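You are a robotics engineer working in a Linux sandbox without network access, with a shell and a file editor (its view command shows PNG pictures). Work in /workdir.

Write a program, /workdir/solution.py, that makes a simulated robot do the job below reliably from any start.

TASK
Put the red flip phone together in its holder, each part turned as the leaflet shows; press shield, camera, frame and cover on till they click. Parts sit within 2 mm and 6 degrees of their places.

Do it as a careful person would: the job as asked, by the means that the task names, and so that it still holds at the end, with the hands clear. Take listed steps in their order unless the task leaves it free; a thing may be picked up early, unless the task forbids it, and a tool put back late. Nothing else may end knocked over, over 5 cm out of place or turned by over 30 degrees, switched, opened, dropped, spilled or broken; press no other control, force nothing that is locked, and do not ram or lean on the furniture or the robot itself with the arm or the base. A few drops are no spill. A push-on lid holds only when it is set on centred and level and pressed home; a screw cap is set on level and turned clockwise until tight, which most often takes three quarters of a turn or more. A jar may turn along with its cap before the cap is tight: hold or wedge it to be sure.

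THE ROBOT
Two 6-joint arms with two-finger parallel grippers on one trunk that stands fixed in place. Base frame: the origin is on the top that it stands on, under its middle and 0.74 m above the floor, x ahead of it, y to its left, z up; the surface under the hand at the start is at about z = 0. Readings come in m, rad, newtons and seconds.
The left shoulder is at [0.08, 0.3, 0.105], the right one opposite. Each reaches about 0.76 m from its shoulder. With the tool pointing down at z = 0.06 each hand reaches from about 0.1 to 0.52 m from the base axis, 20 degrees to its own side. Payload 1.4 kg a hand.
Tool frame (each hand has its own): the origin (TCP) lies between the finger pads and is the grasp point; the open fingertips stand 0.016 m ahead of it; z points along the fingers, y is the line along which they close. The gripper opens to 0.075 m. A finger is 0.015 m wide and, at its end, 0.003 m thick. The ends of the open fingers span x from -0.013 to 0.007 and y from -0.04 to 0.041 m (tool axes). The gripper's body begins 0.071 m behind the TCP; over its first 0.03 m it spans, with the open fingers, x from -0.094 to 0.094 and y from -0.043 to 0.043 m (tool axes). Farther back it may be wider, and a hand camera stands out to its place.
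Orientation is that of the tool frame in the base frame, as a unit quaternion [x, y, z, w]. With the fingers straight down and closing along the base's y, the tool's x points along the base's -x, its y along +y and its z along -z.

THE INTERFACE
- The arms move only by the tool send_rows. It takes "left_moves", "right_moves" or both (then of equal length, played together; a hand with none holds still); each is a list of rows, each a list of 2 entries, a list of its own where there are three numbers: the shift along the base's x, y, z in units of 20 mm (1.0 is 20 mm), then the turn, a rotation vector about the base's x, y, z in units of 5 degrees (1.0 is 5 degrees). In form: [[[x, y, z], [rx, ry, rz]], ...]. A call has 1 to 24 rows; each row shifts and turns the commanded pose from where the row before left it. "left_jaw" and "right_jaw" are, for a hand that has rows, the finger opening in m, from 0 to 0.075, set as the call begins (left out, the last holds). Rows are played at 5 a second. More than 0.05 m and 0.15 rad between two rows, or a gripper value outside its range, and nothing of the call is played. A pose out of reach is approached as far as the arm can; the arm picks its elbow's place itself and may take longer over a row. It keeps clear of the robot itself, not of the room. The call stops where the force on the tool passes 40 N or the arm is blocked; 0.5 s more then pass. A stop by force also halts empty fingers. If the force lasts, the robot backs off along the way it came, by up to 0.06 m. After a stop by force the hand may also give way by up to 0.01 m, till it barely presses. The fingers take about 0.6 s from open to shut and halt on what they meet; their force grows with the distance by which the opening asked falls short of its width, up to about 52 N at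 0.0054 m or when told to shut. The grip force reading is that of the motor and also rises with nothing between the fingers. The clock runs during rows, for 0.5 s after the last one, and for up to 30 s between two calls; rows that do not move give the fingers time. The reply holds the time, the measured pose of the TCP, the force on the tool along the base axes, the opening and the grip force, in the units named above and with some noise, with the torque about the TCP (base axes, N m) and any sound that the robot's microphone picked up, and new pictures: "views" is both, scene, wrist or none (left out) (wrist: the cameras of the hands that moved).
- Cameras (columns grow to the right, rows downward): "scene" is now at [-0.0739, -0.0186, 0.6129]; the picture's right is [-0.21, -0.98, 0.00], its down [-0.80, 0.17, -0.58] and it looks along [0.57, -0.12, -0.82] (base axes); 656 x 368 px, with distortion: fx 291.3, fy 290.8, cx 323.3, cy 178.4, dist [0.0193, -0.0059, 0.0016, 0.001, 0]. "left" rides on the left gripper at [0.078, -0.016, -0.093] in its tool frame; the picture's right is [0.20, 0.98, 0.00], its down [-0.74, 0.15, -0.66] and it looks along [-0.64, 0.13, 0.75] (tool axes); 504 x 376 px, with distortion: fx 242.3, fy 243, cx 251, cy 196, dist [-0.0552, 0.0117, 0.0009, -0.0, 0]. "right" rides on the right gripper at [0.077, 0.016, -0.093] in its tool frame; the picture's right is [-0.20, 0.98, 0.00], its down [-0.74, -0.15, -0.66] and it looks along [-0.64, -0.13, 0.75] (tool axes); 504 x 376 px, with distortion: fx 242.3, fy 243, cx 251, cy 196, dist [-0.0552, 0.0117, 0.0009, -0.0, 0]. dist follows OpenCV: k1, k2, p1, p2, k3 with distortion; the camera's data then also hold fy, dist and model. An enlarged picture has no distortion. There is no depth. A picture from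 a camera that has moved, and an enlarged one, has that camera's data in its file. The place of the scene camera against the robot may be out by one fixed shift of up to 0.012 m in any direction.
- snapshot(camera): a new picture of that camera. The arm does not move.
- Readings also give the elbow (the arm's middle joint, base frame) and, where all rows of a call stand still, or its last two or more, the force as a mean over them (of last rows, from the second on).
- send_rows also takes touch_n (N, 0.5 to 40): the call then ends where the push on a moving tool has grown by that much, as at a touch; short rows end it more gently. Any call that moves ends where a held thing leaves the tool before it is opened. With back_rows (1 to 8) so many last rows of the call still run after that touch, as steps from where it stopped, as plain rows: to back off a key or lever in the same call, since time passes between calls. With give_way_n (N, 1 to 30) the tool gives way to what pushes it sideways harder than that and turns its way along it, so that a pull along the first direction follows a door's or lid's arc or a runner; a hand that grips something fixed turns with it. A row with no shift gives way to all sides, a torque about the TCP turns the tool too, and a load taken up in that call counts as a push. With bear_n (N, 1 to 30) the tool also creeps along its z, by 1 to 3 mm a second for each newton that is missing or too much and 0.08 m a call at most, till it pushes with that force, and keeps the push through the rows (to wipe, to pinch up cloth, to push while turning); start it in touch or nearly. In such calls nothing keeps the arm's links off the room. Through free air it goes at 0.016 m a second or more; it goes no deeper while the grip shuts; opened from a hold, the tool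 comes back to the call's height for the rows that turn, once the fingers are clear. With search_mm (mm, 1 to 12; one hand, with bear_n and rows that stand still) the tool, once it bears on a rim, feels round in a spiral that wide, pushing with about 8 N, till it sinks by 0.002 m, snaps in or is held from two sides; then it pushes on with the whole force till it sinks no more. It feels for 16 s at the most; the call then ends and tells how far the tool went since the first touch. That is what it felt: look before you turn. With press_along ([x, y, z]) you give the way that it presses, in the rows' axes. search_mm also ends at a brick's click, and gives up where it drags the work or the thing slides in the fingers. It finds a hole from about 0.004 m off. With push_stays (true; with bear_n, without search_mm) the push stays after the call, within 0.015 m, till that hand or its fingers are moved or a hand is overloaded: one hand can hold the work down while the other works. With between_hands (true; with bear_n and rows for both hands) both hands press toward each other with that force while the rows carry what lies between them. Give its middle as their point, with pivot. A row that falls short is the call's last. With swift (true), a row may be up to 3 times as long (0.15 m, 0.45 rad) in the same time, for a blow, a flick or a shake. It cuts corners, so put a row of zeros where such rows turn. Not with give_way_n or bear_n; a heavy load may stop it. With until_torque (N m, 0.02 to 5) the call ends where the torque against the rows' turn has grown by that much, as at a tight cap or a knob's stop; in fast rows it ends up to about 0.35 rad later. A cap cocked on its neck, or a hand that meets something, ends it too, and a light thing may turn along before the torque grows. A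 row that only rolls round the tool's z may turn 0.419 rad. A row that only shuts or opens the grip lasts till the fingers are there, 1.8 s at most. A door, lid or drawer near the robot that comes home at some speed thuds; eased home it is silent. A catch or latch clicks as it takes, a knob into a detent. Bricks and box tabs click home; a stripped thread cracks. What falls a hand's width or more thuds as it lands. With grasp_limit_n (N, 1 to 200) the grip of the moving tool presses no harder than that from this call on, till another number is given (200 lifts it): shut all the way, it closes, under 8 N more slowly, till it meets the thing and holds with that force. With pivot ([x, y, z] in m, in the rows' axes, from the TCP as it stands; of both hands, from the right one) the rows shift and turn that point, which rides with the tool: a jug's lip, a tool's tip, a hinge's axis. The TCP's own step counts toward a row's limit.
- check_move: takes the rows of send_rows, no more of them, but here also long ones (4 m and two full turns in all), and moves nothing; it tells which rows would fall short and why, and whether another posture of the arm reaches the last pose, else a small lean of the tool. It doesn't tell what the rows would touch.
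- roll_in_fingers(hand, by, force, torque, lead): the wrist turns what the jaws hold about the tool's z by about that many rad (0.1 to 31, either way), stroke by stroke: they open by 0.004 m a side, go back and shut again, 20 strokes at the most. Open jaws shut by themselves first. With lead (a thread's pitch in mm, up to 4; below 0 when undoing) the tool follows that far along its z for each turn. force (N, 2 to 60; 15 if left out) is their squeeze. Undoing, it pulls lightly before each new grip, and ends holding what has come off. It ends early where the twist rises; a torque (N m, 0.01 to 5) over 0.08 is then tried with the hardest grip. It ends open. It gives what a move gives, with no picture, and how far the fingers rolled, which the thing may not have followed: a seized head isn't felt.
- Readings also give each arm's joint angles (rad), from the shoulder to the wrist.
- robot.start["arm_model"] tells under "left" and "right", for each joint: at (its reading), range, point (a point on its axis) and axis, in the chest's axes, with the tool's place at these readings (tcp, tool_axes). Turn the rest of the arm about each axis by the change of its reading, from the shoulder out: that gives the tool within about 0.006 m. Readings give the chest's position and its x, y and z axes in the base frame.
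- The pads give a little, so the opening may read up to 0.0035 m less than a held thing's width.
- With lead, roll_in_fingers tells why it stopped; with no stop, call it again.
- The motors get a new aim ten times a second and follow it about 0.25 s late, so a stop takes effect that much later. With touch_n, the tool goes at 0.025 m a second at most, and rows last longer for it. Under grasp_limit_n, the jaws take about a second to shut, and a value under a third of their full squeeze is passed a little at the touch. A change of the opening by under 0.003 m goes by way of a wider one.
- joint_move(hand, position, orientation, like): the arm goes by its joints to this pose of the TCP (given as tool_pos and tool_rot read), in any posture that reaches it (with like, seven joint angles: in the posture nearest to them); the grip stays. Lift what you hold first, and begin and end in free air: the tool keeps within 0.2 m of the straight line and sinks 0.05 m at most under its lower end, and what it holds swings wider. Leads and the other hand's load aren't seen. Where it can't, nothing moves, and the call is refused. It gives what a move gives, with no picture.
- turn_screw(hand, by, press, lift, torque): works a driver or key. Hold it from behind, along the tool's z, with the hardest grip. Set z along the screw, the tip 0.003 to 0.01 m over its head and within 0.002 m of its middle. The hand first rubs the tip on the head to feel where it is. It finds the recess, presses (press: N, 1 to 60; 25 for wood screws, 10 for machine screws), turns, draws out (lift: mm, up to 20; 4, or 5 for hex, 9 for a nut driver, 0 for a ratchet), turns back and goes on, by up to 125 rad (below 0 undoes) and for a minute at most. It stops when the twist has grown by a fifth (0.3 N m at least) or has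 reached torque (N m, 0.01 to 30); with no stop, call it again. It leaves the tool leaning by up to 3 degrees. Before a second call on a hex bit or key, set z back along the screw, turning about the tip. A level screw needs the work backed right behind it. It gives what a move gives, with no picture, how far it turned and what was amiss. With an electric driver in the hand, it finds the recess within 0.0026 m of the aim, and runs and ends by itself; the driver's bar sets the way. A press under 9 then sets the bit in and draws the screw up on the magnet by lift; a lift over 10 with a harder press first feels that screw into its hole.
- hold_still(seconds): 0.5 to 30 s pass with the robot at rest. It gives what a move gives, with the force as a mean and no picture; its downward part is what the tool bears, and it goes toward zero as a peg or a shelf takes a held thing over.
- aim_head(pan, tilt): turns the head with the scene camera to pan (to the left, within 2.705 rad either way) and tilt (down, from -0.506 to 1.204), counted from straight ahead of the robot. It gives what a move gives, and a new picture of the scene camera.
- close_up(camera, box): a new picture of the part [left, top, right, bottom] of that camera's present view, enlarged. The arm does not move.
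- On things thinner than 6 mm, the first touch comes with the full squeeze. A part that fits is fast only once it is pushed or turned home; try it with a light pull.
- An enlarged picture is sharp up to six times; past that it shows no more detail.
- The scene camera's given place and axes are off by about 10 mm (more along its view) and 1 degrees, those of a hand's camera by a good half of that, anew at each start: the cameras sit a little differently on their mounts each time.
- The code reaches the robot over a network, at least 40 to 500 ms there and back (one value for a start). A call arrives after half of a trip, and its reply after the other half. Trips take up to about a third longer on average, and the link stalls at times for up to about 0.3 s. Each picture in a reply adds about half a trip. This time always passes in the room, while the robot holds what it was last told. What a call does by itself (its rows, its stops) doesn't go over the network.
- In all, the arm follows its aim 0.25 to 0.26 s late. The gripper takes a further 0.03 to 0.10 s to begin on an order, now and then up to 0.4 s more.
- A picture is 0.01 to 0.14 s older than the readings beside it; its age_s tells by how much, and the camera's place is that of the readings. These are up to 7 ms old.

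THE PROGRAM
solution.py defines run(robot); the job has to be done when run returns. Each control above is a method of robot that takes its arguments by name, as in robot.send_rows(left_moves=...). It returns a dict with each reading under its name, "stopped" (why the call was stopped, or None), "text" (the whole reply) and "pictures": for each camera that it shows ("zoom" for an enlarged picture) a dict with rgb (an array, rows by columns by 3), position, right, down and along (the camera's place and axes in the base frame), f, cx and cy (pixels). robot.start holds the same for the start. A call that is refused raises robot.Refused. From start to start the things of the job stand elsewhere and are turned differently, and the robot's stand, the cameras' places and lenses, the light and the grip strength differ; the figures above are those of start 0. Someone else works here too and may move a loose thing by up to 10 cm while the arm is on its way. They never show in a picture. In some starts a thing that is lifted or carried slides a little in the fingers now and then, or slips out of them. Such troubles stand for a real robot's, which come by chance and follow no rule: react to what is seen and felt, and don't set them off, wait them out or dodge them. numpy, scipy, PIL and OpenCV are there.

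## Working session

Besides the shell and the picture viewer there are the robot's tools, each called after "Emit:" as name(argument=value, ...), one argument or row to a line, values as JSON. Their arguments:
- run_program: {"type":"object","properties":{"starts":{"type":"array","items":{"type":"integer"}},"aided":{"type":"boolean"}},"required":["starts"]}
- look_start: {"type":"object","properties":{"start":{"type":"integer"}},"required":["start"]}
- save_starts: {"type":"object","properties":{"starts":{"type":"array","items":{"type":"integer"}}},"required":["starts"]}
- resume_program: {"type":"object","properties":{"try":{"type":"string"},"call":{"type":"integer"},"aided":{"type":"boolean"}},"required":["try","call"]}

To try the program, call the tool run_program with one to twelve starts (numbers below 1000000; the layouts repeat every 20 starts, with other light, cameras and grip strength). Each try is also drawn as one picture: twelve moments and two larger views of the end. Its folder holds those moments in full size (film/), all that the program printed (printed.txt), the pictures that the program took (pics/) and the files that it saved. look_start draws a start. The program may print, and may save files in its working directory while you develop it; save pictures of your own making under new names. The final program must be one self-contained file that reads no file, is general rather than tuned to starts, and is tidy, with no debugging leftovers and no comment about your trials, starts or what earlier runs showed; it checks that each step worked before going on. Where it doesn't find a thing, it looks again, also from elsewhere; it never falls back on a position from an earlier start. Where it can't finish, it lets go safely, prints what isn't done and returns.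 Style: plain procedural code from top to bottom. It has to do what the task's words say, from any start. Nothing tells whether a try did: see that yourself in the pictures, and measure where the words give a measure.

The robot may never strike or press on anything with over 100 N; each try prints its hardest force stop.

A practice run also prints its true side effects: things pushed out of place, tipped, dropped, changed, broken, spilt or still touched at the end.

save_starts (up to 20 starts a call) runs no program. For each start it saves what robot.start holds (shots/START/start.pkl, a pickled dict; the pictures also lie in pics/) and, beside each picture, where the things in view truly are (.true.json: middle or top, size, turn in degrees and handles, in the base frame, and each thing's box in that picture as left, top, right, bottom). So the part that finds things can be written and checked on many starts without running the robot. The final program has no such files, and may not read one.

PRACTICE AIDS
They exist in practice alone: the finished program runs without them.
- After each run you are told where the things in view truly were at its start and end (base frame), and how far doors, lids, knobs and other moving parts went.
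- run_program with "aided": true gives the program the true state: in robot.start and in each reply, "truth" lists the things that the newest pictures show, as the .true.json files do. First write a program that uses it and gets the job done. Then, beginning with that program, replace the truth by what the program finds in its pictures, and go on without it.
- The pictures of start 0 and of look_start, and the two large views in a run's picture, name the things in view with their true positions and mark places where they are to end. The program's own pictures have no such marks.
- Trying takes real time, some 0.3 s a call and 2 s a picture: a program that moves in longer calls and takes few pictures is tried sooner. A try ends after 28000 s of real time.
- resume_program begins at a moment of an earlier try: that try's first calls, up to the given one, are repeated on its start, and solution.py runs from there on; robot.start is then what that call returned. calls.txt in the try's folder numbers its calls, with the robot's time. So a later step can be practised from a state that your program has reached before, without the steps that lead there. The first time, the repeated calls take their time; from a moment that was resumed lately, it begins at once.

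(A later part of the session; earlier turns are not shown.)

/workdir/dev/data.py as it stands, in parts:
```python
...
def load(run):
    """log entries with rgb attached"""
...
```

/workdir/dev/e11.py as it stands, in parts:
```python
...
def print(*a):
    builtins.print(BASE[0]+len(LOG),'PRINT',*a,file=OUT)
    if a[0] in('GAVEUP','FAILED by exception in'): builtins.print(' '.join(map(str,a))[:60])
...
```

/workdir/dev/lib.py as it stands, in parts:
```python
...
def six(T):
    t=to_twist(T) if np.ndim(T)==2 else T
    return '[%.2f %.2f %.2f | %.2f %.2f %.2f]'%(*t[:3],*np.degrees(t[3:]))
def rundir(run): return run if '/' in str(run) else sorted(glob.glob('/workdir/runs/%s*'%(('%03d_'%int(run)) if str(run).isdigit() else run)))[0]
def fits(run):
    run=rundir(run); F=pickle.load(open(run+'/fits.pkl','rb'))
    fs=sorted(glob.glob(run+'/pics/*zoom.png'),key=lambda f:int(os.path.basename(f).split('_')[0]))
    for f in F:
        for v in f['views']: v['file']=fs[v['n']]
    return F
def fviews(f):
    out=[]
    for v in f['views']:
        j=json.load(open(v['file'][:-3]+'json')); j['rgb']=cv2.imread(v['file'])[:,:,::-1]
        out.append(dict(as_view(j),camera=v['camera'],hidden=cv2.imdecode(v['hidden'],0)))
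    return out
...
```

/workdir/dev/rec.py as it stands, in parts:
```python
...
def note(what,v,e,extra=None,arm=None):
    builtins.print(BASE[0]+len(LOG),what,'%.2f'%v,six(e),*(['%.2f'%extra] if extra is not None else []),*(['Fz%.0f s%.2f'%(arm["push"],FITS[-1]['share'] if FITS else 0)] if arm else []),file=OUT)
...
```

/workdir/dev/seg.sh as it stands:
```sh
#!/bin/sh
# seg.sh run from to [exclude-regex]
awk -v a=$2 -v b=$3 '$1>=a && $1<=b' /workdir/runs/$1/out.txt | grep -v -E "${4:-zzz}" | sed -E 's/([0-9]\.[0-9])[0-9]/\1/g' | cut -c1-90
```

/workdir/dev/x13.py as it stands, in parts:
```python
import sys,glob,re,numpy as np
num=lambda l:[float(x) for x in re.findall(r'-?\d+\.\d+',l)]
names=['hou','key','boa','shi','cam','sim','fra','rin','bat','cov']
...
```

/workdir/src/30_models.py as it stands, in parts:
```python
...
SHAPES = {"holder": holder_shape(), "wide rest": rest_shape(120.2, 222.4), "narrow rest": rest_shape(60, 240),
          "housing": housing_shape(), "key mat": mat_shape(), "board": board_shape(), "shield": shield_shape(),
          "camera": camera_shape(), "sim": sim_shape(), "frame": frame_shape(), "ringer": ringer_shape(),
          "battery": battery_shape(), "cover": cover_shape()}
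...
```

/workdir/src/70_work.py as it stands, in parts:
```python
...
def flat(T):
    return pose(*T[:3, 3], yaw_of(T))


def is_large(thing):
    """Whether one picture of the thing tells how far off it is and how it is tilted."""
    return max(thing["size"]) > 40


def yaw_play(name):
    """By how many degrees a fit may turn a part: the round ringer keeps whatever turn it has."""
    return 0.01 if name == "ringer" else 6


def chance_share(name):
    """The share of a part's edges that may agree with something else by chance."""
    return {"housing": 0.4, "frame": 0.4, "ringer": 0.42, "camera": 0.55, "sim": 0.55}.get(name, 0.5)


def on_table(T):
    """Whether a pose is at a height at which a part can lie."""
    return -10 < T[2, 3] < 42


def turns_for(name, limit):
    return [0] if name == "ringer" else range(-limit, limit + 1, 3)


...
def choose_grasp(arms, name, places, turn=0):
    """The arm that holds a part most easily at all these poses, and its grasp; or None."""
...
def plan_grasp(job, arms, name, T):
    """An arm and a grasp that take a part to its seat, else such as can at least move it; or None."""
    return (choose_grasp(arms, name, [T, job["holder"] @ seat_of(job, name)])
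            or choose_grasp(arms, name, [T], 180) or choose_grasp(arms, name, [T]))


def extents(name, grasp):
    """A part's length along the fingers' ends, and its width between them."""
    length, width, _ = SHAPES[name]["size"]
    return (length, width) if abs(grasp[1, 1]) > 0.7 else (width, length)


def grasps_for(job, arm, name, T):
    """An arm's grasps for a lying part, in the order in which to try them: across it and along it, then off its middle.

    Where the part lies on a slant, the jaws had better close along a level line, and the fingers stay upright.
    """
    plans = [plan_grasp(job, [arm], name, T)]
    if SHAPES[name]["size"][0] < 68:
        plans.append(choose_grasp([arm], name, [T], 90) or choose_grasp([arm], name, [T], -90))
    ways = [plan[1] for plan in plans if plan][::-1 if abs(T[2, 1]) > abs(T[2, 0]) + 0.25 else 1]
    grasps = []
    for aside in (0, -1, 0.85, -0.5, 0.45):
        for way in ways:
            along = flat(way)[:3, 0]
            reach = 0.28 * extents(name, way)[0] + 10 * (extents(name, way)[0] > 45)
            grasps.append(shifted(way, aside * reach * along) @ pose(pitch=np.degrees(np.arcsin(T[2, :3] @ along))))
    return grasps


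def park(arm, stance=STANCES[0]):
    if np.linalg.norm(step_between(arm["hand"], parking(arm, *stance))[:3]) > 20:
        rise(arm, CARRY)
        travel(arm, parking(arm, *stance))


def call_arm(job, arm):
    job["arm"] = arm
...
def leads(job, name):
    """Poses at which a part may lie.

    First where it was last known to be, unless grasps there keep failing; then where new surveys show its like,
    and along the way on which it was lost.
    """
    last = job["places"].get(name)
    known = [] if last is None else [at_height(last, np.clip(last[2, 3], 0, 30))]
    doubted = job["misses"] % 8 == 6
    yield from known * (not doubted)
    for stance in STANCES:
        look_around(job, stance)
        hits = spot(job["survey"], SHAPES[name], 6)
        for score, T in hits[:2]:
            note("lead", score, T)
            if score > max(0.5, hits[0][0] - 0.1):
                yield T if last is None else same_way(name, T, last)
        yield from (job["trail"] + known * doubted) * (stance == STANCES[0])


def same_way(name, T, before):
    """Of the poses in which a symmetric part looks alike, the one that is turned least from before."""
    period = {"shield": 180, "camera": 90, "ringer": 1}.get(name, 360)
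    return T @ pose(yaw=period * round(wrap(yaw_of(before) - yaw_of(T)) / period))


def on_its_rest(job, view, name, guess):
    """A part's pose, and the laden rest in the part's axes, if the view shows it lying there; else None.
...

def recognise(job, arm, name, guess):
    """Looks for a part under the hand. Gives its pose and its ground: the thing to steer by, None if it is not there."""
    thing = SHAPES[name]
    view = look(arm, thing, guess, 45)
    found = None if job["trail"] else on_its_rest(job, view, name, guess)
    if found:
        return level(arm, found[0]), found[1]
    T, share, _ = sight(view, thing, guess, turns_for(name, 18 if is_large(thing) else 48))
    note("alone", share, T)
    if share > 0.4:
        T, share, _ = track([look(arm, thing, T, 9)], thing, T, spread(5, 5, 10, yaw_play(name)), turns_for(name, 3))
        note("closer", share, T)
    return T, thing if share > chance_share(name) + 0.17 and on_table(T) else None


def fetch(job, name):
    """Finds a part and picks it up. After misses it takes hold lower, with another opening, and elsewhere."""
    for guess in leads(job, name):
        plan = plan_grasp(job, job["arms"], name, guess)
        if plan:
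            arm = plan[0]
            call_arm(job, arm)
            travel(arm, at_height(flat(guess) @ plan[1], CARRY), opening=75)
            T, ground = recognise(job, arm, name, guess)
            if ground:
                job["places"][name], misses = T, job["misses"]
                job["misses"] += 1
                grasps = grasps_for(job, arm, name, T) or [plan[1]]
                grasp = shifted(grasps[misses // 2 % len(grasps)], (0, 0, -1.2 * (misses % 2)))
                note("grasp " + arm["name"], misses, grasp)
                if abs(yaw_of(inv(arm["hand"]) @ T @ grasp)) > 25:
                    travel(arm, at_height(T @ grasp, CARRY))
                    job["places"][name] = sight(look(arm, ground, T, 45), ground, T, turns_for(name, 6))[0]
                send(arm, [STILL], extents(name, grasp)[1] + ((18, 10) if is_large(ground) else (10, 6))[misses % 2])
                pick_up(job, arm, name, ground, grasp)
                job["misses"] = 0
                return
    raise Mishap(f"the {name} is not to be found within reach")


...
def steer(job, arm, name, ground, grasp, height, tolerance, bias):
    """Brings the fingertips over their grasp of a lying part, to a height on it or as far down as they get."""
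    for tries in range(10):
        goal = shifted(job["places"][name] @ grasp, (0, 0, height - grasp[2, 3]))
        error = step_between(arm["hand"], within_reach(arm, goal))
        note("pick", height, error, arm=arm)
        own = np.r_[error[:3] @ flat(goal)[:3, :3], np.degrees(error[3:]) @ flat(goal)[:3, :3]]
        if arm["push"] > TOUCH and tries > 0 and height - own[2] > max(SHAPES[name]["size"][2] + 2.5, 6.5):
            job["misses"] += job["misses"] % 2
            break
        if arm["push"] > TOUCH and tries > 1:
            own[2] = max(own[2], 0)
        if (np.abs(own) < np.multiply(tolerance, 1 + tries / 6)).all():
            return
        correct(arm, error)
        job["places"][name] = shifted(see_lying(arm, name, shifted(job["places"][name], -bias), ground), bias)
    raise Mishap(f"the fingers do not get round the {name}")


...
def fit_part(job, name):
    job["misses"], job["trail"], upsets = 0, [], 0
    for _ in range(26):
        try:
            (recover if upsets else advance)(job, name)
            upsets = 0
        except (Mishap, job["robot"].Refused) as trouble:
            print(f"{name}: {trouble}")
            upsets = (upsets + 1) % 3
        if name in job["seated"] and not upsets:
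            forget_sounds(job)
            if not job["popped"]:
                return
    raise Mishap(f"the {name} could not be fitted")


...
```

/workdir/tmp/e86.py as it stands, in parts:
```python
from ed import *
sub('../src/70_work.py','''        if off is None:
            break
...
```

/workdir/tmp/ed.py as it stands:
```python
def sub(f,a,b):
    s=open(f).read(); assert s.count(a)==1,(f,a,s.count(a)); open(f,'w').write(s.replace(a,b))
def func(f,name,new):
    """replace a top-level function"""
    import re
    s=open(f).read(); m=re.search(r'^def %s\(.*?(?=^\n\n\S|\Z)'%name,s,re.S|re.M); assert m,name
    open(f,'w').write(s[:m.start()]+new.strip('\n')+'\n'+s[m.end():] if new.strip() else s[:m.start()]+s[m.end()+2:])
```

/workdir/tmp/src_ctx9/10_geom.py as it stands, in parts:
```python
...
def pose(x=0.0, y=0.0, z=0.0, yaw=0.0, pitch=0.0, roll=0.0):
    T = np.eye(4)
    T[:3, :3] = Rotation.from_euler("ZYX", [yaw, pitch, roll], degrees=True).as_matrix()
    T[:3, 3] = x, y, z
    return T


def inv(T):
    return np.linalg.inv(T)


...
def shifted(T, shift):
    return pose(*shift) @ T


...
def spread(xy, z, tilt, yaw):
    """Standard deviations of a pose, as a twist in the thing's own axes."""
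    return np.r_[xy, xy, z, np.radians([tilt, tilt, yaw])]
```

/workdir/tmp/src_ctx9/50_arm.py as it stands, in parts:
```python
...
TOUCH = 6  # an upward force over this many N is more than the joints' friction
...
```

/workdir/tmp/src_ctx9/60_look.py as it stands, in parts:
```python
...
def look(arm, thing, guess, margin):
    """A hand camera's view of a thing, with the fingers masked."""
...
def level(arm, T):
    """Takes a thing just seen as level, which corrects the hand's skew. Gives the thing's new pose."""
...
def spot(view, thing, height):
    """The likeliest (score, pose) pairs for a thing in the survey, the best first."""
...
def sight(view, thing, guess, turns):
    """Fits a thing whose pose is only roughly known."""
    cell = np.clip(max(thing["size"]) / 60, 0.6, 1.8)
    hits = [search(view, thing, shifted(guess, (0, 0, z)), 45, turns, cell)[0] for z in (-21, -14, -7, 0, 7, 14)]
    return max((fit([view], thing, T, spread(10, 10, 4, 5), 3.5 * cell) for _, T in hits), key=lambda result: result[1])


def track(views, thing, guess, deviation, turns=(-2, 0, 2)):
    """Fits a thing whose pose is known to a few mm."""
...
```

```bash
cd /workdir/dev && sh seg.sh 043_start206 908 980 ' rest |lead' ; echo; sh seg.sh 043_start209 221 300 ' rest '
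```

```text
908 DROP 0.1 [352.5 315.4 59.8 | -0.8 -0.5 11.9]
910 PRINT cover: dropped
914 alone 1.0 [354.1 313.9 8.5 | -9.9 -0.8 9.9]
915 closer 1.0 [354.3 313.8 8.8 | -9.9 -0.6 10.0]
915 grasp left 0.0 [-4.0 0.0 -1.2 | 0.0 -4.2 0.0]
916 pick 12.0 [3.3 0.0 -34.6 | -9.6 -2.1 -2.1] Fz-1 s1.0
918 pick 12.0 [1.3 -1.5 -1.5 | -1.2 -0.2 -0.5] Fz2 s1.0
918 pick -0.3 [1.3 -1.5 -13.8 | -1.2 -0.2 -0.5] Fz2 s1.0
920 pick -0.3 [0.4 -1.5 -10.3 | -0.6 0.2 -0.1] Fz26 s1.0
920 PRINT cover: the fingers do not get round the cover
926 alone 1.0 [353.8 313.6 9.1 | -9.9 -0.9 9.8]
927 closer 1.0 [353.9 313.6 9.1 | -9.9 -0.7 9.9]
927 grasp left 2.0 [-43.6 0.0 -1.2 | 0.0 -4.1 0.0]
928 pick 12.0 [-36.1 -6.3 -36.7 | -9.4 -1.3 0.2] Fz1 s1.0
930 pick 12.0 [-0.4 0.5 -2.5 | -0.4 -1.6 0.0] Fz2 s0.8
930 pick -0.3 [-0.4 0.5 -14.8 | -0.4 -1.6 0.0] Fz2 s0.8
932 pick -0.3 [2.5 1.2 -9.9 | -1.0 0.4 -0.0] Fz28 s1.0
932 PRINT cover: the fingers do not get round the cover
938 alone 1.0 [353.8 313.2 8.6 | -9.9 -0.7 10.0]
939 closer 1.0 [354.0 313.2 8.7 | -9.9 -0.6 10.1]
939 grasp left 4.0 [29.7 0.0 -1.2 | 0.0 -4.2 0.0]
940 pick 12.0 [37.1 4.2 -36.6 | -9.3 -1.6 -0.1] Fz-1 s1.0
942 pick 12.0 [3.5 -2.0 -0.1 | -1.0 -0.7 0.2] Fz2 s1.0
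942 pick -0.3 [3.5 -2.0 -12.4 | -1.0 -0.7 0.2] Fz2 s1.0
944 pick -0.3 [1.3 -2.3 -10.1 | -1.0 0.0 0.0] Fz22 s1.0
944 PRINT cover: the fingers do not get round the cover
958 alone 1.0 [352.9 314.6 8.4 | -9.6 -0.8 9.8]
959 closer 1.0 [352.8 314.6 8.9 | -9.8 -0.5 9.8]
959 grasp left 6.0 [-23.8 0.0 -1.2 | 0.0 -4.3 0.0]
960 pick 12.0 [-4.5 1.7 -36.4 | -9.6 -2.1 3.1] Fz1 s1.0
962 pick 12.0 [-1.8 -0.5 -1.5 | -1.5 -0.4 0.1] Fz2 s1.0
962 pick -0.3 [-1.8 -0.5 -13.8 | -1.5 -0.4 0.1] Fz2 s1.0
964 pick -0.3 [0.9 0.8 -10.1 | -0.7 -0.2 0.1] Fz24 s1.0
964 PRINT GAVEUP cover the fingers do not get round the cover
973 == done cover wall 2464 cpu 326 sim 1623.3
973 PRINT The phone is put together.

221 DROP 0.1 [356.8 187.8 62.3 | -0.1 -0.9 21.1]
223 PRINT board: dropped
227 alone 0.8 [356.9 187.4 8.8 | 9.6 2.3 22.3]
228 closer 0.7 [356.8 187.5 8.8 | 10.0 2.3 22.4]
228 grasp left 0.0 [-4.0 0.0 -3.2 | 0.0 -8.3 0.0]
229 pick 11.0 [0.6 1.5 -35.8 | 9.3 3.5 1.2] Fz-0 s0.7
231 pick 11.0 [0.6 2.4 0.5 | 0.5 -0.0 1.0] Fz1 s0.7
231 pick -2.3 [0.6 2.4 -12.7 | 0.5 -0.0 1.0] Fz1 s0.7
233 pick -2.3 [-0.3 0.4 -12.1 | 0.6 0.6 0.6] Fz23 s0.7
233 PRINT board: the fingers do not get round the board
239 alone 0.8 [357.1 189.6 9.3 | 10.1 2.3 22.5]
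240 closer 0.7 [357.0 189.9 9.3 | 10.3 2.2 22.6]
240 grasp left 2.0 [-42.0 0.0 -3.2 | 0.0 -8.2 0.0]
241 pick 11.0 [-32.3 -13.3 -37.8 | 9.7 3.9 -0.7] Fz1 s0.7
243 pick 11.0 [-0.1 -1.0 -0.9 | 0.1 0.2 0.9] Fz2 s0.7
243 pick -2.3 [-0.1 -1.0 -14.2 | 0.1 0.2 0.9] Fz2 s0.7
245 pick -2.3 [-0.8 -0.8 -10.5 | 0.3 0.5 0.3] Fz24 s0.7
245 PRINT board: the fingers do not get round the board
251 alone 0.8 [356.6 188.2 8.5 | 10.0 2.7 22.5]
252 closer 0.7 [356.2 188.4 8.6 | 10.2 2.7 22.7]
252 grasp left 4.0 [28.3 0.0 -3.2 | 0.0 -8.6 0.0]
253 pick 11.0 [30.8 12.6 -39.1 | 9.6 3.9 -1.0] Fz-3 s0.7
255 pick 11.0 [1.0 1.5 -1.9 | 0.1 0.0 0.0] Fz2 s0.7
255 pick -2.3 [1.0 1.5 -15.2 | 0.1 0.0 0.0] Fz2 s0.7
257 pick -2.3 [1.3 0.8 -3.9 | 0.2 -0.2 -0.2] Fz13 s0.7
259 pick -2.3 [0.0 -0.1 -4.2 | -0.0 0.1 -0.1] Fz7 s0.7
265 shut 41.6 [28.4 -6.3 0.6 | -1.8 -8.5 0.4] -2.4 Fz1 s0.7
265 PRINT board: the fingers have not shut on the board
270 alone 0.8 [356.8 187.1 4.1 | -0.5 -0.1 23.3]
271 closer 0.8 [356.6 187.2 4.2 | -0.1 -0.1 23.3]
271 grasp left 5.0 [28.3 0.0 -4.4 | 0.0 -7.8 0.0]
272 pick 11.0 [30.3 8.4 -42.5 | -0.7 -0.2 0.1] Fz-2 s0.8
274 pick 11.0 [0.8 -1.3 -3.0 | -0.5 0.1 0.5] Fz2 s0.7
274 pick -3.5 [0.8 -1.3 -17.5 | -0.5 0.1 0.5] Fz2 s0.7
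276 pick -3.5 [0.0 -0.8 -12.2 | -0.4 0.5 0.7] Fz26 s0.8
276 PRINT board: the fingers do not get round the board
288 lead 0.7 [328.8 176.1 6.0 | 0.0 0.0 24.0]
290 alone 0.8 [356.7 185.7 3.7 | -0.3 -0.2 22.8]
291 closer 0.8 [356.1 185.8 4.4 | 0.1 -0.2 22.9]
291 grasp left 6.0 [-23.0 0.0 -3.2 | 0.0 -7.7 0.0]
292 pick 11.0 [13.2 2.7 -40.9 | 0.5 -0.3 -0.0] Fz1 s0.8
294 pick 11.0 [-0.2 0.9 -2.1 | -0.2 0.2 -0.0] Fz3 s0.8
294 pick -2.3 [-0.2 0.9 -15.4 | -0.2 0.2 -0.0] Fz3 s0.8
296 pick -2.3 [-0.5 1.1 -11.1 | 0.2 0.1 -0.0] Fz27 s0.8
296 PRINT GAVEUP board the fingers do not get round the board
```

```bash
cd /workdir/dev && grep -h -E 'PRINT' ../runs/043_*/out.txt | grep -v -E 'dropped|GAVEUP|put together' | cut -d' ' -f3- | sed -E 's/[0-9]+/N/g' | cut -c1-70 | sort | uniq -c | sort -rn; grep -E 'force|blocked' ../runs/043_start210/out.txt | cut -c1-200; sh seg.sh 043_start210 369 520 ' rest |closer' | head -50
```

```text
      9 cover: the fingers do not get round the cover
      8 battery: the holder is not in sight
      6 board: the fingers do not get round the board
      5 ringer: the ringer is not to be found within reach
      4 camera: the camera is not to be found within reach
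      4 battery: the fingers do not get round the battery
      3 board: the fingers have not shut on the board
      2 sim: the fingers do not get round the sim
      2 shield: the shield is not to be found within reach
      2 shield: the fingers do not get round the shield
      2 ringer: the fingers do not get round the ringer
      2 key mat: the fingers have not shut on the key mat
      2 camera: stopped in row N (left hand): the force on the tool passed its
      2 board: stopped in row N (left hand): the held thing left the tool; the
      1 sim: the sim is not to be found within reach
      1 shield: the arm fell short
      1 key mat: the key mat is not to be found within reach
      1 key mat: the fingers do not get round the key mat
      1 key mat: stopped in row N (left hand): the held thing left the tool; t
      1 camera: the fingers do not get round the camera
      1 board: the board is not to be found within reach
      1 battery: the fingers have not shut on the battery
      1 battery: stopped in row N (right hand): the held thing left the tool; 
417    ! send_rows ['stops so far: 1, the hardest at 52 N', 'stopped in row 4 (left hand): the force on the tool passed its limit at 52 N (the readings are from after the stop); the commanded pose is 
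417 PRINT camera: stopped in row 4 (left hand): the force on the tool passed its limit at 52 N (the readings are from after the stop); the commanded pose is now the measured one
433    ! send_rows ['stops so far: 2, the hardest at 60 N', 'stopped in row 3 (left hand): the force on the tool passed its limit at 60 N (the readings are from after the stop); the commanded pose is 
433 PRINT camera: stopped in row 3 (left hand): the force on the tool passed its limit at 60 N (the readings are from after the stop); the commanded pose is now the measured one
369 DROP 0.7 [332.2 -19.4 59.7 | 0.6 -0.3 3.8]
371 PRINT camera: dropped
379 result 0.4 [0.2 0.1 -0.9 | -1.5 5.3 1.0] 0.3
385 result 0.4 [0.1 0.1 -0.8 | -0.5 5.7 0.3] 0.2
387 alone 0.6 [319.4 9.3 12.5 | -3.8 1.7 0.3]
396 lead 0.4 [468.9 177.5 6.0 | 0.0 0.0 70.0]
396 lead 0.4 [322.5 15.8 6.0 | 0.0 0.0 1.5]
398 alone 0.4 [351.5 -100.5 18.7 | 4.6 -1.1 9.2]
401 alone 0.4 [374.2 -143.8 5.0 | -1.1 1.3 7.8]
404 alone 0.6 [318.7 10.8 11.6 | -7.4 4.6 -3.0]
414 lead 0.5 [480.0 42.2 6.0 | 0.0 0.0 63.0]
417    ! send_rows ['stops so far: 1, the hardest at 52 N', 'stopped in row 4 (left hand):
417 PRINT camera: stopped in row 4 (left hand): the force on the tool passed its limit at 
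418    ! send_rows ['stops so far: 1, the hardest at 52 N']
419    ! send_rows ['stops so far: 1, the hardest at 52 N']
420    ! send_rows ['stops so far: 1, the hardest at 52 N']
421    ! send_rows ['stops so far: 1, the hardest at 52 N']
422 alone 0.4 [353.4 -151.5 15.1 | -8.4 -5.6 5.4]
424    ! send_rows ['stops so far: 1, the hardest at 52 N']
425    ! aim_head ['stops so far: 1, the hardest at 52 N']
431 lead 0.5 [503.4 68.7 6.0 | 0.0 0.0 67.0]
432    ! send_rows ['stops so far: 1, the hardest at 52 N']
433    ! send_rows ['stops so far: 2, the hardest at 60 N', 'stopped in row 3 (left hand):
433 PRINT camera: stopped in row 3 (left hand): the force on the tool passed its limit at 
434    ! send_rows ['stops so far: 2, the hardest at 60 N']
435    ! send_rows ['stops so far: 2, the hardest at 60 N']
436    ! send_rows ['stops so far: 2, the hardest at 60 N']
437    ! send_rows ['stops so far: 2, the hardest at 60 N']
438    ! send_rows ['stops so far: 2, the hardest at 60 N']
439 alone 0.4 [376.0 -145.2 2.3 | 0.7 2.1 7.2]
441    ! send_rows ['stops so far: 2, the hardest at 60 N']
442    ! aim_head ['stops so far: 2, the hardest at 60 N']
448 lead 0.4 [537.1 -108.5 6.0 | 0.0 0.0 78.5]
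448 lead 0.4 [457.3 -175.2 6.0 | 0.0 0.0 80.0]
449    ! send_rows ['stops so far: 2, the hardest at 60 N']
450 alone 0.3 [352.8 -100.6 18.6 | 4.7 -0.2 8.9]
451    ! send_rows ['stops so far: 2, the hardest at 60 N']
452 alone 0.4 [355.9 -153.0 11.1 | -13.6 -9.2 1.5]
454    ! send_rows ['stops so far: 2, the hardest at 60 N']
455 alone 0.6 [319.2 9.9 11.8 | -7.1 5.2 -3.0]
457    ! send_rows ['stops so far: 2, the hardest at 60 N']
458    ! send_rows ['stops so far: 2, the hardest at 60 N']
459    ! aim_head ['stops so far: 2, the hardest at 60 N']
465 lead 0.4 [457.3 -175.2 6.0 | 0.0 0.0 80.0]
465 lead 0.3 [530.4 -141.6 6.0 | 0.0 0.0 37.0]
466    ! send_rows ['stops so far: 2, the hardest at 60 N']
467    ! send_rows ['stops so far: 2, the hardest at 60 N']
468    ! aim_head ['stops so far: 2, the hardest at 60 N']
474 lead 0.4 [457.3 -175.2 6.0 | 0.0 0.0 80.0]
474 lead 0.3 [530.4 -141.6 6.0 | 0.0 0.0 37.0]
```

```bash
cd /workdir/dev && sh seg.sh 043_start206 478 880 ' rest |raw|pick|touch| set |slid' | head -50; sh seg.sh 043_start209 472 650 ' rest |raw|pick|touch| set |slid'
```

```text
478 DROP 0.4 [395.2 -102.7 60.5 | -0.3 0.1 5.0]
480 PRINT battery: dropped
484 alone 0.5 [402.1 -110.5 2.1 | -6.6 -0.0 -4.5]
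485 closer 1.0 [397.2 -110.2 11.0 | -28.0 -0.2 -4.6]
485 grasp right 0.0 [-0.0 -4.0 0.5 | 25.0 -25.0 87.4]
495 shut 49.2 [0.3 -4.6 -0.5 | 25.0 -24.8 87.4] -1.4 Fz0 s0.9
497 put down 0.0 [243.1 -110.0 10.6 | 0.0 0.0 0.0]
512 alone 1.0 [247.0 -112.0 0.2 | 0.0 -0.9 -0.1]
513 closer 1.0 [246.7 -111.7 0.7 | 0.0 -0.4 -0.0]
513 grasp right 0.0 [-4.0 0.0 0.5 | 0.0 -9.5 0.0]
521 shut 33.4 [-4.0 0.5 0.5 | 0.0 -9.4 -0.3] -0.5 Fz5 s0.9
564 result 0.6 [-0.1 -0.1 -2.9 | -0.5 -0.8 -0.4] 0.3
569 nudge 0.0 [3.7 5.5 0.0 | 0.0 0.0 0.0] Fz2 s0.8
583 result 0.6 [-0.0 -0.0 -3.0 | -0.5 -0.7 -0.4] 0.2
588 nudge 0.0 [0.0 4.8 0.0 | 0.0 0.0 0.0] Fz1 s0.8
600 result 0.6 [0.0 -0.0 -3.0 | -0.4 -0.6 -0.3] 0.1
607 nudge 0.0 [-2.3 4.7 0.0 | 0.0 0.0 0.0] Fz0 s0.8
621 result 0.6 [0.1 0.0 -3.0 | -0.3 -0.6 -0.2] 0.2
626 nudge 0.0 [-7.3 -3.5 0.0 | 0.0 0.0 0.0] Fz2 s0.7
639 result 0.6 [0.1 0.0 -3.0 | -0.4 -0.6 -0.3] 0.2
643 alone 0.8 [308.2 80.1 19.9 | -0.6 -3.6 2.8]
644 closer 0.8 [307.8 80.0 21.2 | -0.0 -0.3 3.4]
644 grasp left 0.0 [-4.0 0.0 0.5 | 0.0 -3.6 0.0]
663 PRINT battery: the fingers do not get round the battery
672 result 0.6 [0.5 0.1 -1.9 | -0.3 0.6 -0.0] 0.5
679 nudge 0.0 [-12.5 -4.4 0.0 | 0.0 0.0 0.0] Fz3 s0.4
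693 result 0.5 [1.8 -1.0 -2.1 | 0.8 6.3 1.9] 2.5
700 nudge 0.0 [15.9 -1.6 0.0 | 0.0 0.0 0.0] Fz2 s0.3
713 result 0.6 [0.8 -0.5 -2.9 | 0.2 -0.3 -0.0] 0.8
723 nudge 0.0 [-22.8 22.5 0.0 | 0.0 0.0 0.0] Fz2 s0.5
736 result 0.6 [-0.4 0.4 -3.2 | 0.3 -0.6 0.3] 0.5
743 nudge 0.0 [22.5 -25.6 0.0 | 0.0 0.0 0.0] Fz2 s0.4
758 result 0.6 [-0.3 0.3 -3.2 | 0.1 -0.3 0.3] 0.4
760 alone 0.8 [321.3 72.2 22.1 | -0.3 -3.1 12.8]
761 closer 0.8 [321.5 72.2 22.6 | -0.1 -0.2 13.3]
761 grasp left 2.0 [-0.0 4.0 0.5 | -3.0 -3.0 -89.9]
770 PRINT battery: the fingers do not get round the battery
781 result 0.6 [-0.2 0.3 -3.0 | 0.1 -0.3 0.0] 0.3
785 PRINT battery: the holder is not in sight
795 result 0.6 [-0.3 0.3 -3.0 | 0.1 -0.5 0.1] 0.4
802 PRINT battery: the holder is not in sight
812 result 0.6 [-0.3 0.3 -3.0 | 0.3 -0.6 0.2] 0.4
816 PRINT battery: the holder is not in sight
826 result 0.6 [-0.3 0.3 -3.0 | 0.1 -0.6 0.2] 0.4
830 PRINT battery: the holder is not in sight
840 result 0.6 [-0.3 0.3 -3.1 | 0.1 -0.5 0.1] 0.4
844 PRINT battery: the holder is not in sight
854 result 0.6 [-0.3 0.3 -3.0 | 0.3 -0.5 0.2] 0.4
858 PRINT battery: the holder is not in sight
868 result 0.6 [-0.2 0.3 -3.1 | 0.1 -0.4 0.1] 0.4
472 DROP 0.9 [360.6 -18.4 59.6 | 0.0 -0.2 -3.8]
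474 PRINT battery: dropped
482 result 0.9 [6.9 -6.8 6.4 | -0.2 0.1 0.5] 7.1
485 alone 0.9 [360.5 -19.0 34.8 | -0.2 0.3 -3.7]
486 closer 0.9 [360.4 -18.8 35.1 | -0.0 0.3 -3.6]
486 grasp right 0.0 [-4.0 0.0 0.5 | 0.0 -4.3 0.0]
496 shut 33.2 [-3.7 -0.4 1.2 | -0.0 -4.2 -0.0] -0.8 Fz5 s0.9
519 result 0.6 [0.6 0.1 -3.6 | 1.1 -2.4 0.6] 0.8
526 nudge 0.0 [-12.4 -3.8 0.0 | 0.0 0.0 0.0] Fz4 s0.9
537 result 0.6 [0.7 0.1 -3.6 | 1.1 -2.3 0.6] 0.9
542 nudge 0.0 [-15.2 -4.9 0.0 | 0.0 0.0 0.0] Fz3 s0.9
553 result 0.6 [0.4 0.2 -2.9 | 0.0 -0.7 0.0] 0.4
558 nudge 0.0 [-20.8 -11.2 0.0 | 0.0 0.0 0.0] Fz1 s0.9
571 result 0.6 [-0.5 -0.6 -2.5 | 0.8 0.1 0.2] 0.8
576 nudge 0.0 [27.5 27.7 0.0 | 0.0 0.0 0.0] Fz2 s0.8
583    ! send_rows ['heard: pop']
591 result 0.6 [2.1 3.1 -5.3 | -4.2 -3.2 -2.7] 4.3
594 alone 0.9 [359.9 -10.5 16.9 | -0.3 -1.8 -3.8]
595 closer 0.9 [359.7 -10.4 17.4 | 0.2 -1.1 -3.8]
595 grasp right 0.0 [-4.0 0.0 0.5 | 0.0 -2.8 0.0]
613 shut 52.0 [-5.6 -1.9 2.5 | -0.8 -1.0 -0.0] -0.2 Fz6 s0.8
613 PRINT battery: the fingers have not shut on the battery
622 result 0.5 [1.2 0.8 -3.3 | 2.7 0.3 0.1] 1.2
627 nudge 0.0 [2.1 -12.8 0.0 | 0.0 0.0 0.0] Fz6 s0.6
637 result 0.5 [1.3 -1.4 -2.2 | -0.6 4.2 -0.9] 1.8
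644    ! send_rows ['heard: snap']
649 press 1.0 [9.0 -2.1 6.0 | 0.9 -15.3 -0.6] Fz25 s0.9
650 == done battery wall 1684 cpu 131 sim 1121.0
```

```bash
cd /workdir/dev && python3 - <<'EOF'
from lib import *
L=pickle.load(open(rundir('043_start210')+'/log.pkl','rb'))
for c in (416,417,432,433): r=L[c-1]; print(c,r['left_tool_pos'],Rotation.from_quat(r['left_tool_rot']).as_matrix()[:,[0,2]].T.round(2).tolist(),r['left_ft_force'])
f=glob.glob('/workdir/shots/10/pics/*scene*.true.json')
print([t for t in json.load(open(f[0])) if 'leaflet' in t['name']] if f else glob.glob('/workdir/shots/*'))
EOF
```

```text
416 [0.4568, 0.0793, 0.0854] [[-0.94, 0.31, -0.12], [0.13, 0.03, -0.99]] [-13.6, 12.5, 16.8]
417 [0.4586, 0.0759, 0.0857] [[-0.96, 0.25, -0.13], [0.14, 0.04, -0.99]] [-1.1, -2.0, 8.6]
432 [0.4726, 0.1156, 0.09] [[-0.96, 0.23, -0.13], [0.15, 0.05, -0.99]] [-17.7, 13.4, 22.3]
433 [0.4918, 0.0976, 0.1016] [[-0.97, 0.07, -0.22], [0.23, 0.02, -0.97]] [-17.4, 2.7, 5.5]Traceback (most recent call last):
  File "<stdin>", line 5, in <module>
TypeError: string indices must be integers, not 'str'
```

```bash
cd /workdir && python3 -c "
import cv2
im=cv2.imread('runs/043_start210/survey5.jpg'); cv2.imwrite('tmp/a.png',cv2.resize(im,None,fx=0.6,fy=0.6,interpolation=cv2.INTER_AREA))"
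```

```text
(no output)
```

View /workdir/tmp/a.png

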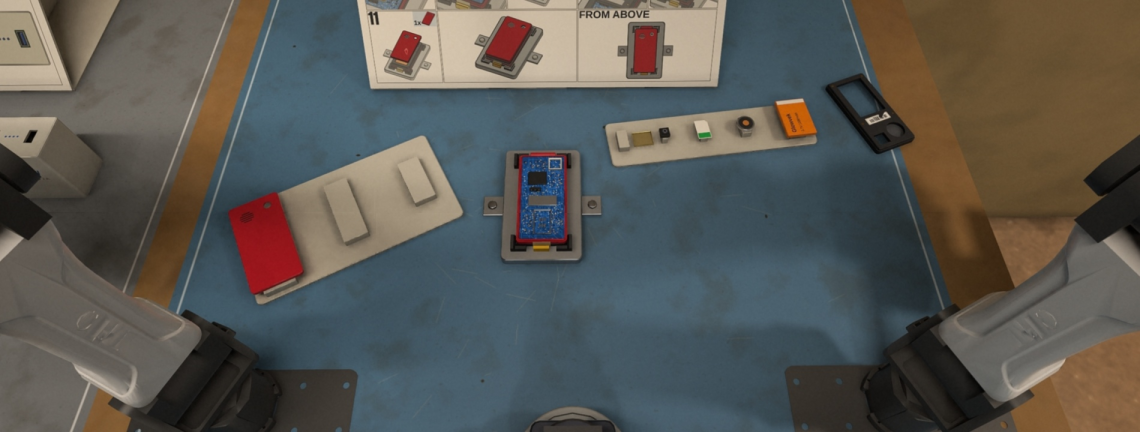

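```bash
cd /workdir/dev && cat > x20.py <<'EOF'
from lib import *
import re,time
num=lambda l:[float(x) for x in re.findall(r'-?\d+\.\d+',l)]
for d in sorted(glob.glob('/workdir/runs/043_*')):
    F=None; drop=None
    for l in open(d+'/out.txt'):
        w=l.split()+['']
        if w[1]=='DROP': v=num(l); drop=pose(v[1],v[2],10,v[6])
        if w[1]=='alone' and drop is not None:
            if float(w[2])<0.75:
                F=F or fits(d); f=[f for f in F if f['call']==int(w[0])][-1]; name=f['tag']; thing=SHAPES[name]; view=fviews(f)[0]
                t=time.time(); o=[]
                for p,r in ((0,0),(0,27),(0,-27),(27,0),(-27,0)):
                    k=1 if is_large(thing) else 1.5
                    T,s,_=sight(view,thing,drop@pose(pitch=k*p*(0.6 if thing['size'][0]>90 else 1),roll=k*r),turns_for(name,18 if is_large(thing) else 48)); o.append((s,T))
                b=max(o,key=lambda r:r[0])
                print(d[-3:],w[0],name[:3],w[2],' '.join('%.2f'%s for s,_ in o),re.sub(r'\.\d+','',six(inv(drop)@b[1])),'%.0fs'%(time.time()-t))
            drop=None
EOF
python3 x20.py
```

```text
200 70 hou 0.73 0.73 0.73 0.73 0.73 0.73 [-0 -0 -7 | -0 -0 0] 3s
200 372 sim 0.68 0.63 0.50 0.74 0.43 0.51 [-43 25 -13 | -42 3 0] 4s
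200 571 rin 0.44 0.44 0.23 0.27 0.38 0.40 [-14 19 11 | -4 -0 0] 2s
201 374 cam 0.51 0.50 0.49 0.37 0.45 0.49 [-3 -32 4 | -1 -3 0] 3s
201 679 rin 0.29 0.29 0.20 0.33 0.39 0.24 [4 17 -12 | 8 40 -3] 2s
202 241 shi 0.56 0.91 0.60 0.68 0.68 0.50 [12 -31 -9 | 0 -0 -56] 4s
202 308 cam 0.47 0.47 0.45 0.38 0.44 0.46 [-18 -5 -7 | -0 1 34] 3s
204 228 shi 0.60 0.60 0.57 0.39 0.39 0.43 [3 -25 -3 | -0 -0 14] 3s
204 637 rin 0.42 0.42 0.37 0.29 0.39 0.32 [5 -18 12 | 1 -0 0] 2s
205 768 cov 0.65 0.65 0.48 0.85 0.55 0.42 [-4 -4 9 | -33 3 -2] 2s
206 200 boa 0.35 0.35 0.36 0.74 0.43 0.37 [2 6 10 | -38 2 5] 2s
206 391 rin 0.32 0.30 0.29 0.31 0.54 0.28 [13 1 -25 | -0 43 0] 1s
206 484 bat 0.52 0.52 0.46 0.96 0.36 0.35 [1 -7 0 | -28 0 -9] 2s
207 290 cam 0.63 0.67 0.58 0.70 0.62 0.71 [-5 -5 19 | 5 -26 0] 3s
207 446 sim 0.54 0.56 0.53 0.51 0.57 0.56 [-30 21 29 | 11 41 10] 3s
208 113 key 0.31 0.26 0.32 1.00 0.36 0.28 [-0 11 6 | -38 -5 -0] 2s
208 224 boa 0.51 0.47 0.36 0.82 0.39 0.35 [-0 8 11 | -34 -2 3] 2s
208 459 cam 0.69 0.69 0.56 0.63 0.58 0.52 [-6 16 9 | -0 3 1] 3s
208 805 rin 0.37 0.37 0.81 0.32 0.27 0.33 [2 3 2 | 45 -11 -4] 2s
210 280 shi 0.60 0.60 0.51 0.36 0.63 0.42 [5 -25 -5 | -6 38 -8] 3s
210 387 cam 0.62 0.62 0.55 0.68 0.72 0.72 [-1 30 -24 | 1 35 -1] 3s
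```

```bash
cd /workdir/tmp && cat > e87.py <<'EOF'
from ed import *
W='../src/70_work.py'
sub(W,'"camera": 0.55, "sim": 0.55}','"camera": 0.6, "sim": 0.55}')
sub(W,'''def turns_for(name, limit):''','''def on_leaflet(job, T):
    """Whether a place is on the leaflet behind the holder, whose pictures look like the parts."""
    x, y, _ = (T - job["holder"])[:3, 3]
    return x > 150 and abs(y) < 270


def turns_for(name, limit):''')
sub(W,'''        hits = spot(job["survey"], SHAPES[name], 6)
''','''        hits = [hit for hit in spot(job["survey"], SHAPES[name], 6) if not on_leaflet(job, hit[1])]
''')
func(W,'recognise','''
def slants(thing):
    """Ways in which a dropped thing may lean on something."""
    length, width, _ = thing["size"]
    return [slant for sign in (1, -1)
            for slant in (pose(pitch=sign * min(1700 / length, 40)), pose(roll=sign * min(1400 / width, 40)))]


def recognise(job, arm, name, guess):
    """Looks for a part under the hand. Gives its pose and its ground: the thing to steer by, None if it is not there."""
    thing = SHAPES[name]
    view = look(arm, thing, guess, 45)
    found = None if job["trail"] else on_its_rest(job, view, name, guess)
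    if found:
        return level(arm, found[0]), found[1]
    guesses = [guess] + [flat(guess) @ slant for slant in slants(thing) if job["trail"] and name != "camera"]
    T, share, _ = max((sight(view, thing, T, turns_for(name, 27 if is_large(thing) else 90)) for T in guesses),
                      key=lambda result: result[1])
    note("alone", share, T)
    if share > 0.4:
        T, share, _ = track([look(arm, thing, T, 9)], thing, T, spread(5, 5, 10, yaw_play(name)), turns_for(name, 3))
        note("closer", share, T)
    return same_way(name, T, guess), thing if share > chance_share(name) + 0.17 and on_table(T) else None
''')
func(W,'grasps_for','''
def grasps_for(job, arm, name, T):
    """An arm's grasps for a lying part, in the order in which to try them: across it and along it, then off its middle.

    Where the part lies on a slant, the jaws had better close along a level line, and the fingers stay upright.
    """
    plans = [plan_grasp(job, [arm], name, T)]
    if SHAPES[name]["size"][0] < 68:
        plans.append(choose_grasp([arm], name, [T], 90) or choose_grasp([arm], name, [T], -90))
    ways = [plan[1] for plan in plans if plan][::-1 if abs(T[2, 1]) > abs(T[2, 0]) + 0.25 else 1]
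    grasps = []
    for aside in (0, -1, 1, -0.5, 0.5):
        for way in ways:
            along = flat(way)[:3, 0]
            shift = aside * max(extents(name, way)[0] / 2 - 7, 4) - 3.5 * abs(aside)
            grasps.append(shifted(way, shift * along) @ pose(pitch=np.degrees(np.arcsin(T[2, :3] @ along))))
    return grasps


def opening_for(job, name, ground, grasp, misses):
    """The opening with which to go round a part: narrow where it may lie close to something else."""
    roomy = is_large(ground) and not job["trail"] and misses < 2
    slope = abs((job["places"][name] @ grasp)[2, 1])
    return extents(name, grasp)[1] + ((18, 10) if roomy else (9, 4.5))[misses % 2] + 2 * slope * SHAPES[name]["size"][2]
''')
sub(W,'extents(name, grasp)[1] + ((18, 10) if is_large(ground) else (10, 6))[misses % 2])','opening_for(job, name, ground, grasp, misses))')
sub(W,'''        if arm["push"] > TOUCH and tries > 0 and height - own[2] > max(SHAPES[name]["size"][2] + 2.5, 6.5):
            job["misses"] += job["misses"] % 2
            break
''','''        too_high = max(SHAPES[name]["size"][2] + 2.5, 6.5) + 6 * abs(goal[2, 1])
        if arm["push"] > TOUCH and tries > 0 and height - own[2] > too_high:
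            break
''')
sub(W,'for _ in range(26):','for _ in range(40):')
EOF
python3 e87.py; cd ../dev; for a in "201 170 230" "203 170 250" "209 100 160" "210 118 175" "211 177 215"; do set -- $a; echo == $1; sh seg.sh 043_start$1 $2 $3 ' rest |lead|alone|raw| set |pick 1[0-9]' | head -24; done
```

```text
== 201
170 DROP 0.2 [322.4 214.4 61.3 | 0.6 -0.0 21.7]
172 PRINT board: dropped
177 closer 0.8 [323.5 218.0 4.3 | -0.2 -0.2 24.0]
177 grasp left 0.0 [-4.0 0.0 -3.2 | 0.0 -3.8 0.0]
180 pick -2.3 [0.8 0.5 -15.3 | -0.5 0.1 1.0] Fz2 s0.8
182 pick -2.3 [0.8 0.0 -11.3 | -0.4 -0.0 0.7] Fz28 s0.8
182 PRINT board: the fingers do not get round the board
189 closer 0.8 [323.8 219.6 4.5 | -0.3 -0.2 24.2]
189 grasp left 2.0 [-42.0 0.0 -3.2 | 0.0 -3.8 0.0]
192 pick -2.3 [-2.4 -2.4 -15.1 | -0.6 0.2 -0.1] Fz3 s0.8
194 pick -2.3 [-0.7 -1.3 -11.3 | -0.3 0.6 -0.1] Fz30 s0.8
194 PRINT board: the fingers do not get round the board
201 closer 0.8 [323.0 219.5 4.1 | -0.3 -0.2 24.4]
201 grasp left 4.0 [28.3 0.0 -3.2 | 0.0 -3.8 0.0]
206 pick -2.3 [0.5 -0.3 -14.1 | -0.6 -0.0 0.1] Fz2 s0.8
208 pick -2.3 [0.5 -0.6 -2.3 | -0.1 -0.1 0.0] Fz10 s0.8
210 pick -2.3 [0.4 -0.1 -2.4 | -0.1 -0.1 0.1] Fz6 s0.8
212 pick -2.3 [-0.0 -0.2 -2.4 | -0.1 -0.1 0.0] Fz8 s0.8
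216 shut 45.1 [26.9 1.9 0.5 | 0.1 -3.5 -0.2] 0.4 Fz-0 s0.8
== 203
170 DROP 0.8 [390.0 12.1 63.0 | -0.9 0.0 -6.2]
172 PRINT board: dropped
180 result 0.4 [2.3 -1.2 -1.1 | -0.5 0.5 -0.1] 2.4
186 result 0.4 [2.3 -1.3 -1.3 | -0.5 0.5 -0.2] 2.4
191 closer 0.8 [383.7 57.4 10.7 | -10.3 0.3 -2.9]
191 grasp right 0.0 [-4.0 0.0 -3.2 | 0.0 -6.1 0.0]
194 PRINT board: the fingers do not get round the board
201 closer 0.7 [385.9 46.1 4.5 | -10.0 0.5 -5.4]
201 grasp left 2.0 [-42.0 0.0 -3.2 | 0.0 -8.0 0.0]
206 pick -2.3 [-0.0 -0.9 -12.2 | -0.5 -0.1 -0.3] Fz1 s0.6
208 pick -2.3 [0.0 -0.8 -4.2 | -0.1 -0.1 -0.1] Fz11 s0.5
210 pick -2.3 [-1.0 0.2 -4.2 | -0.2 0.1 -0.2] Fz4 s0.5
212 pick -2.3 [0.2 -0.6 -4.4 | 0.2 -0.4 -0.0] Fz13 s0.5
215 shut 40.6 [-42.4 2.4 1.2 | 0.2 -7.6 0.3] -1.4 Fz1 s0.5
215 PRINT board: the fingers have not shut on the board
221 closer 0.8 [386.0 48.0 4.8 | -9.4 -0.2 1.1]
221 grasp left 3.0 [-42.0 0.0 -4.4 | 0.0 -7.8 0.0]
226 pick -3.5 [0.2 -1.8 -14.0 | -1.3 0.3 0.2] Fz2 s0.5
228 pick -3.5 [0.7 -1.3 -5.1 | 0.9 -0.7 0.2] Fz14 s0.5
230 pick -3.5 [-0.5 -0.1 -4.9 | 0.5 0.0 0.0] Fz8 s0.5
235 shut 45.2 [-40.4 -7.2 0.2 | -2.2 -7.7 0.1] -0.1 Fz2 s0.5
== 209
100 DROP 0.2 [380.0 111.4 59.6 | 1.0 -0.4 20.4]
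102 PRINT key mat: dropped
107 closer 1.0 [379.4 112.1 3.8 | 8.9 2.1 20.5]
107 grasp left 0.0 [-4.0 0.0 -1.5 | 0.0 -6.5 0.0]
110 pick -0.6 [1.7 0.0 -14.8 | -0.3 0.0 1.4] Fz2 s0.9
112 pick -0.6 [2.5 -1.3 -5.1 | -0.6 -0.2 0.5] Fz15 s0.9
114 pick -0.6 [0.0 0.0 -5.4 | -0.1 -0.0 0.3] Fz10 s0.9
117 shut 37.2 [-5.2 10.5 5.1 | 2.2 -6.3 -0.6] 1.9 Fz2 s0.9
117 PRINT key mat: the fingers have not shut on the key mat
123 closer 1.0 [378.7 115.8 4.4 | 10.0 2.3 22.0]
123 grasp left 1.0 [-4.0 0.0 -2.7 | 0.0 -6.4 0.0]
126 pick -1.8 [0.7 -0.6 -16.0 | 0.1 -0.1 1.4] Fz1 s0.9
128 pick -1.8 [0.4 -1.0 -6.2 | -0.2 0.1 1.0] Fz15 s0.9
130 pick -1.8 [0.4 0.0 -6.3 | 0.0 0.1 0.2] Fz13 s0.9
133 shut 36.4 [-5.8 8.0 5.3 | 1.2 -6.2 -0.6] 2.0 Fz2 s0.9
133 PRINT key mat: the fingers have not shut on the key mat
139 closer 1.0 [378.1 116.3 4.6 | 10.6 2.3 23.3]
139 grasp left 2.0 [-0.0 4.0 -1.5 | -11.6 -11.6 -89.4]
144 pick -0.6 [0.8 -0.7 -13.6 | -0.0 -0.4 0.9] Fz2 s0.9
146 pick -0.6 [-0.0 -1.1 -0.4 | -0.0 -0.3 0.8] Fz6 s1.0
151 shut 65.2 [1.5 4.1 -0.2 | -11.5 -11.9 -90.2] -0.0 Fz-0 s1.0
153 put down 0.0 [241.0 45.9 -0.9 | 0.0 0.0 0.0]
== 210
118 DROP 0.4 [292.1 97.9 59.8 | 1.8 0.1 15.6]
120 PRINT key mat: dropped
125 closer 1.0 [290.0 86.4 8.0 | -13.6 -0.4 4.8]
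125 grasp left 0.0 [-4.0 0.0 -1.5 | 0.0 -4.1 0.0]
128 pick -0.6 [-0.1 -1.2 -9.9 | -0.9 0.1 -0.2] Fz1 s1.0
130 pick -0.6 [0.8 -2.3 -7.5 | -0.0 0.0 0.1] Fz24 s1.0
130 PRINT key mat: the fingers do not get round the key mat
137 closer 1.0 [290.2 84.5 7.6 | -14.0 -0.2 4.9]
137 grasp left 2.0 [-0.0 4.0 -1.5 | 7.8 7.8 -89.7]
142 pick -0.6 [0.2 1.9 -14.4 | -0.0 1.1 0.5] Fz1 s0.9
144 pick -0.6 [0.9 -0.0 0.8 | -0.2 0.4 -0.0] Fz2 s0.9
146 pick -0.6 [0.4 0.6 -0.3 | -0.0 0.1 -0.0] Fz1 s0.9
147 shut 65.5 [-1.1 3.7 -2.2 | 8.0 7.6 -89.6] -1.9 Fz0 s0.9
149 put down 0.0 [197.3 127.7 -1.1 | 0.0 0.0 0.0]
162 closer 1.0 [205.6 134.5 6.4 | 6.0 1.0 -0.2]
162 grasp left 0.0 [-4.0 0.0 -1.5 | 0.0 -5.0 0.0]
165 pick -0.6 [-0.2 0.8 -15.4 | -0.1 0.3 -0.1] Fz1 s0.9
167 pick -0.6 [-0.1 0.7 -1.9 | 0.0 0.0 -0.5] Fz10 s0.9
169 pick -0.6 [0.6 0.0 -2.1 | -0.2 0.3 -0.1] Fz4 s0.9
171 pick -0.6 [0.3 0.7 -1.7 | 0.2 -0.3 -0.6] Fz11 s0.9
175 shut 41.3 [-4.4 -2.9 1.7 | -0.9 -4.6 0.5] 0.1 Fz-0 s0.9
== 211
177 DROP 0.7 [371.3 92.5 62.5 | -0.2 -0.4 5.7]
179 PRINT board: dropped
184 closer 0.8 [365.6 100.6 6.6 | -8.8 1.0 18.3]
184 grasp left 0.0 [-4.0 0.0 -3.2 | 0.0 -6.4 0.0]
187 pick -2.3 [1.4 -0.0 -14.6 | -0.7 -0.9 0.3] Fz2 s0.7
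189 pick -2.3 [0.2 0.1 -2.0 | 0.6 -0.9 -0.2] Fz7 s0.6
191 pick -2.3 [0.5 -0.0 -2.3 | 0.0 -0.4 -0.1] Fz7 s0.6
196 shut 41.5 [-3.1 -6.9 0.1 | -1.7 -5.9 0.5] 0.9 Fz2 s0.6
196 PRINT board: the fingers have not shut on the board
202 closer 0.8 [365.3 96.7 6.5 | -10.8 0.5 9.6]
202 grasp left 1.0 [-4.0 0.0 -4.4 | 0.0 -5.4 0.0]
207 pick -3.5 [0.1 -0.9 -15.9 | -0.6 -0.1 -0.0] Fz2 s0.7
209 pick -3.5 [0.3 -1.2 -3.1 | 0.1 -0.6 -0.3] Fz12 s0.6
211 pick -3.5 [-0.3 0.1 -3.0 | -0.0 -0.1 -0.0] Fz9 s0.6
```

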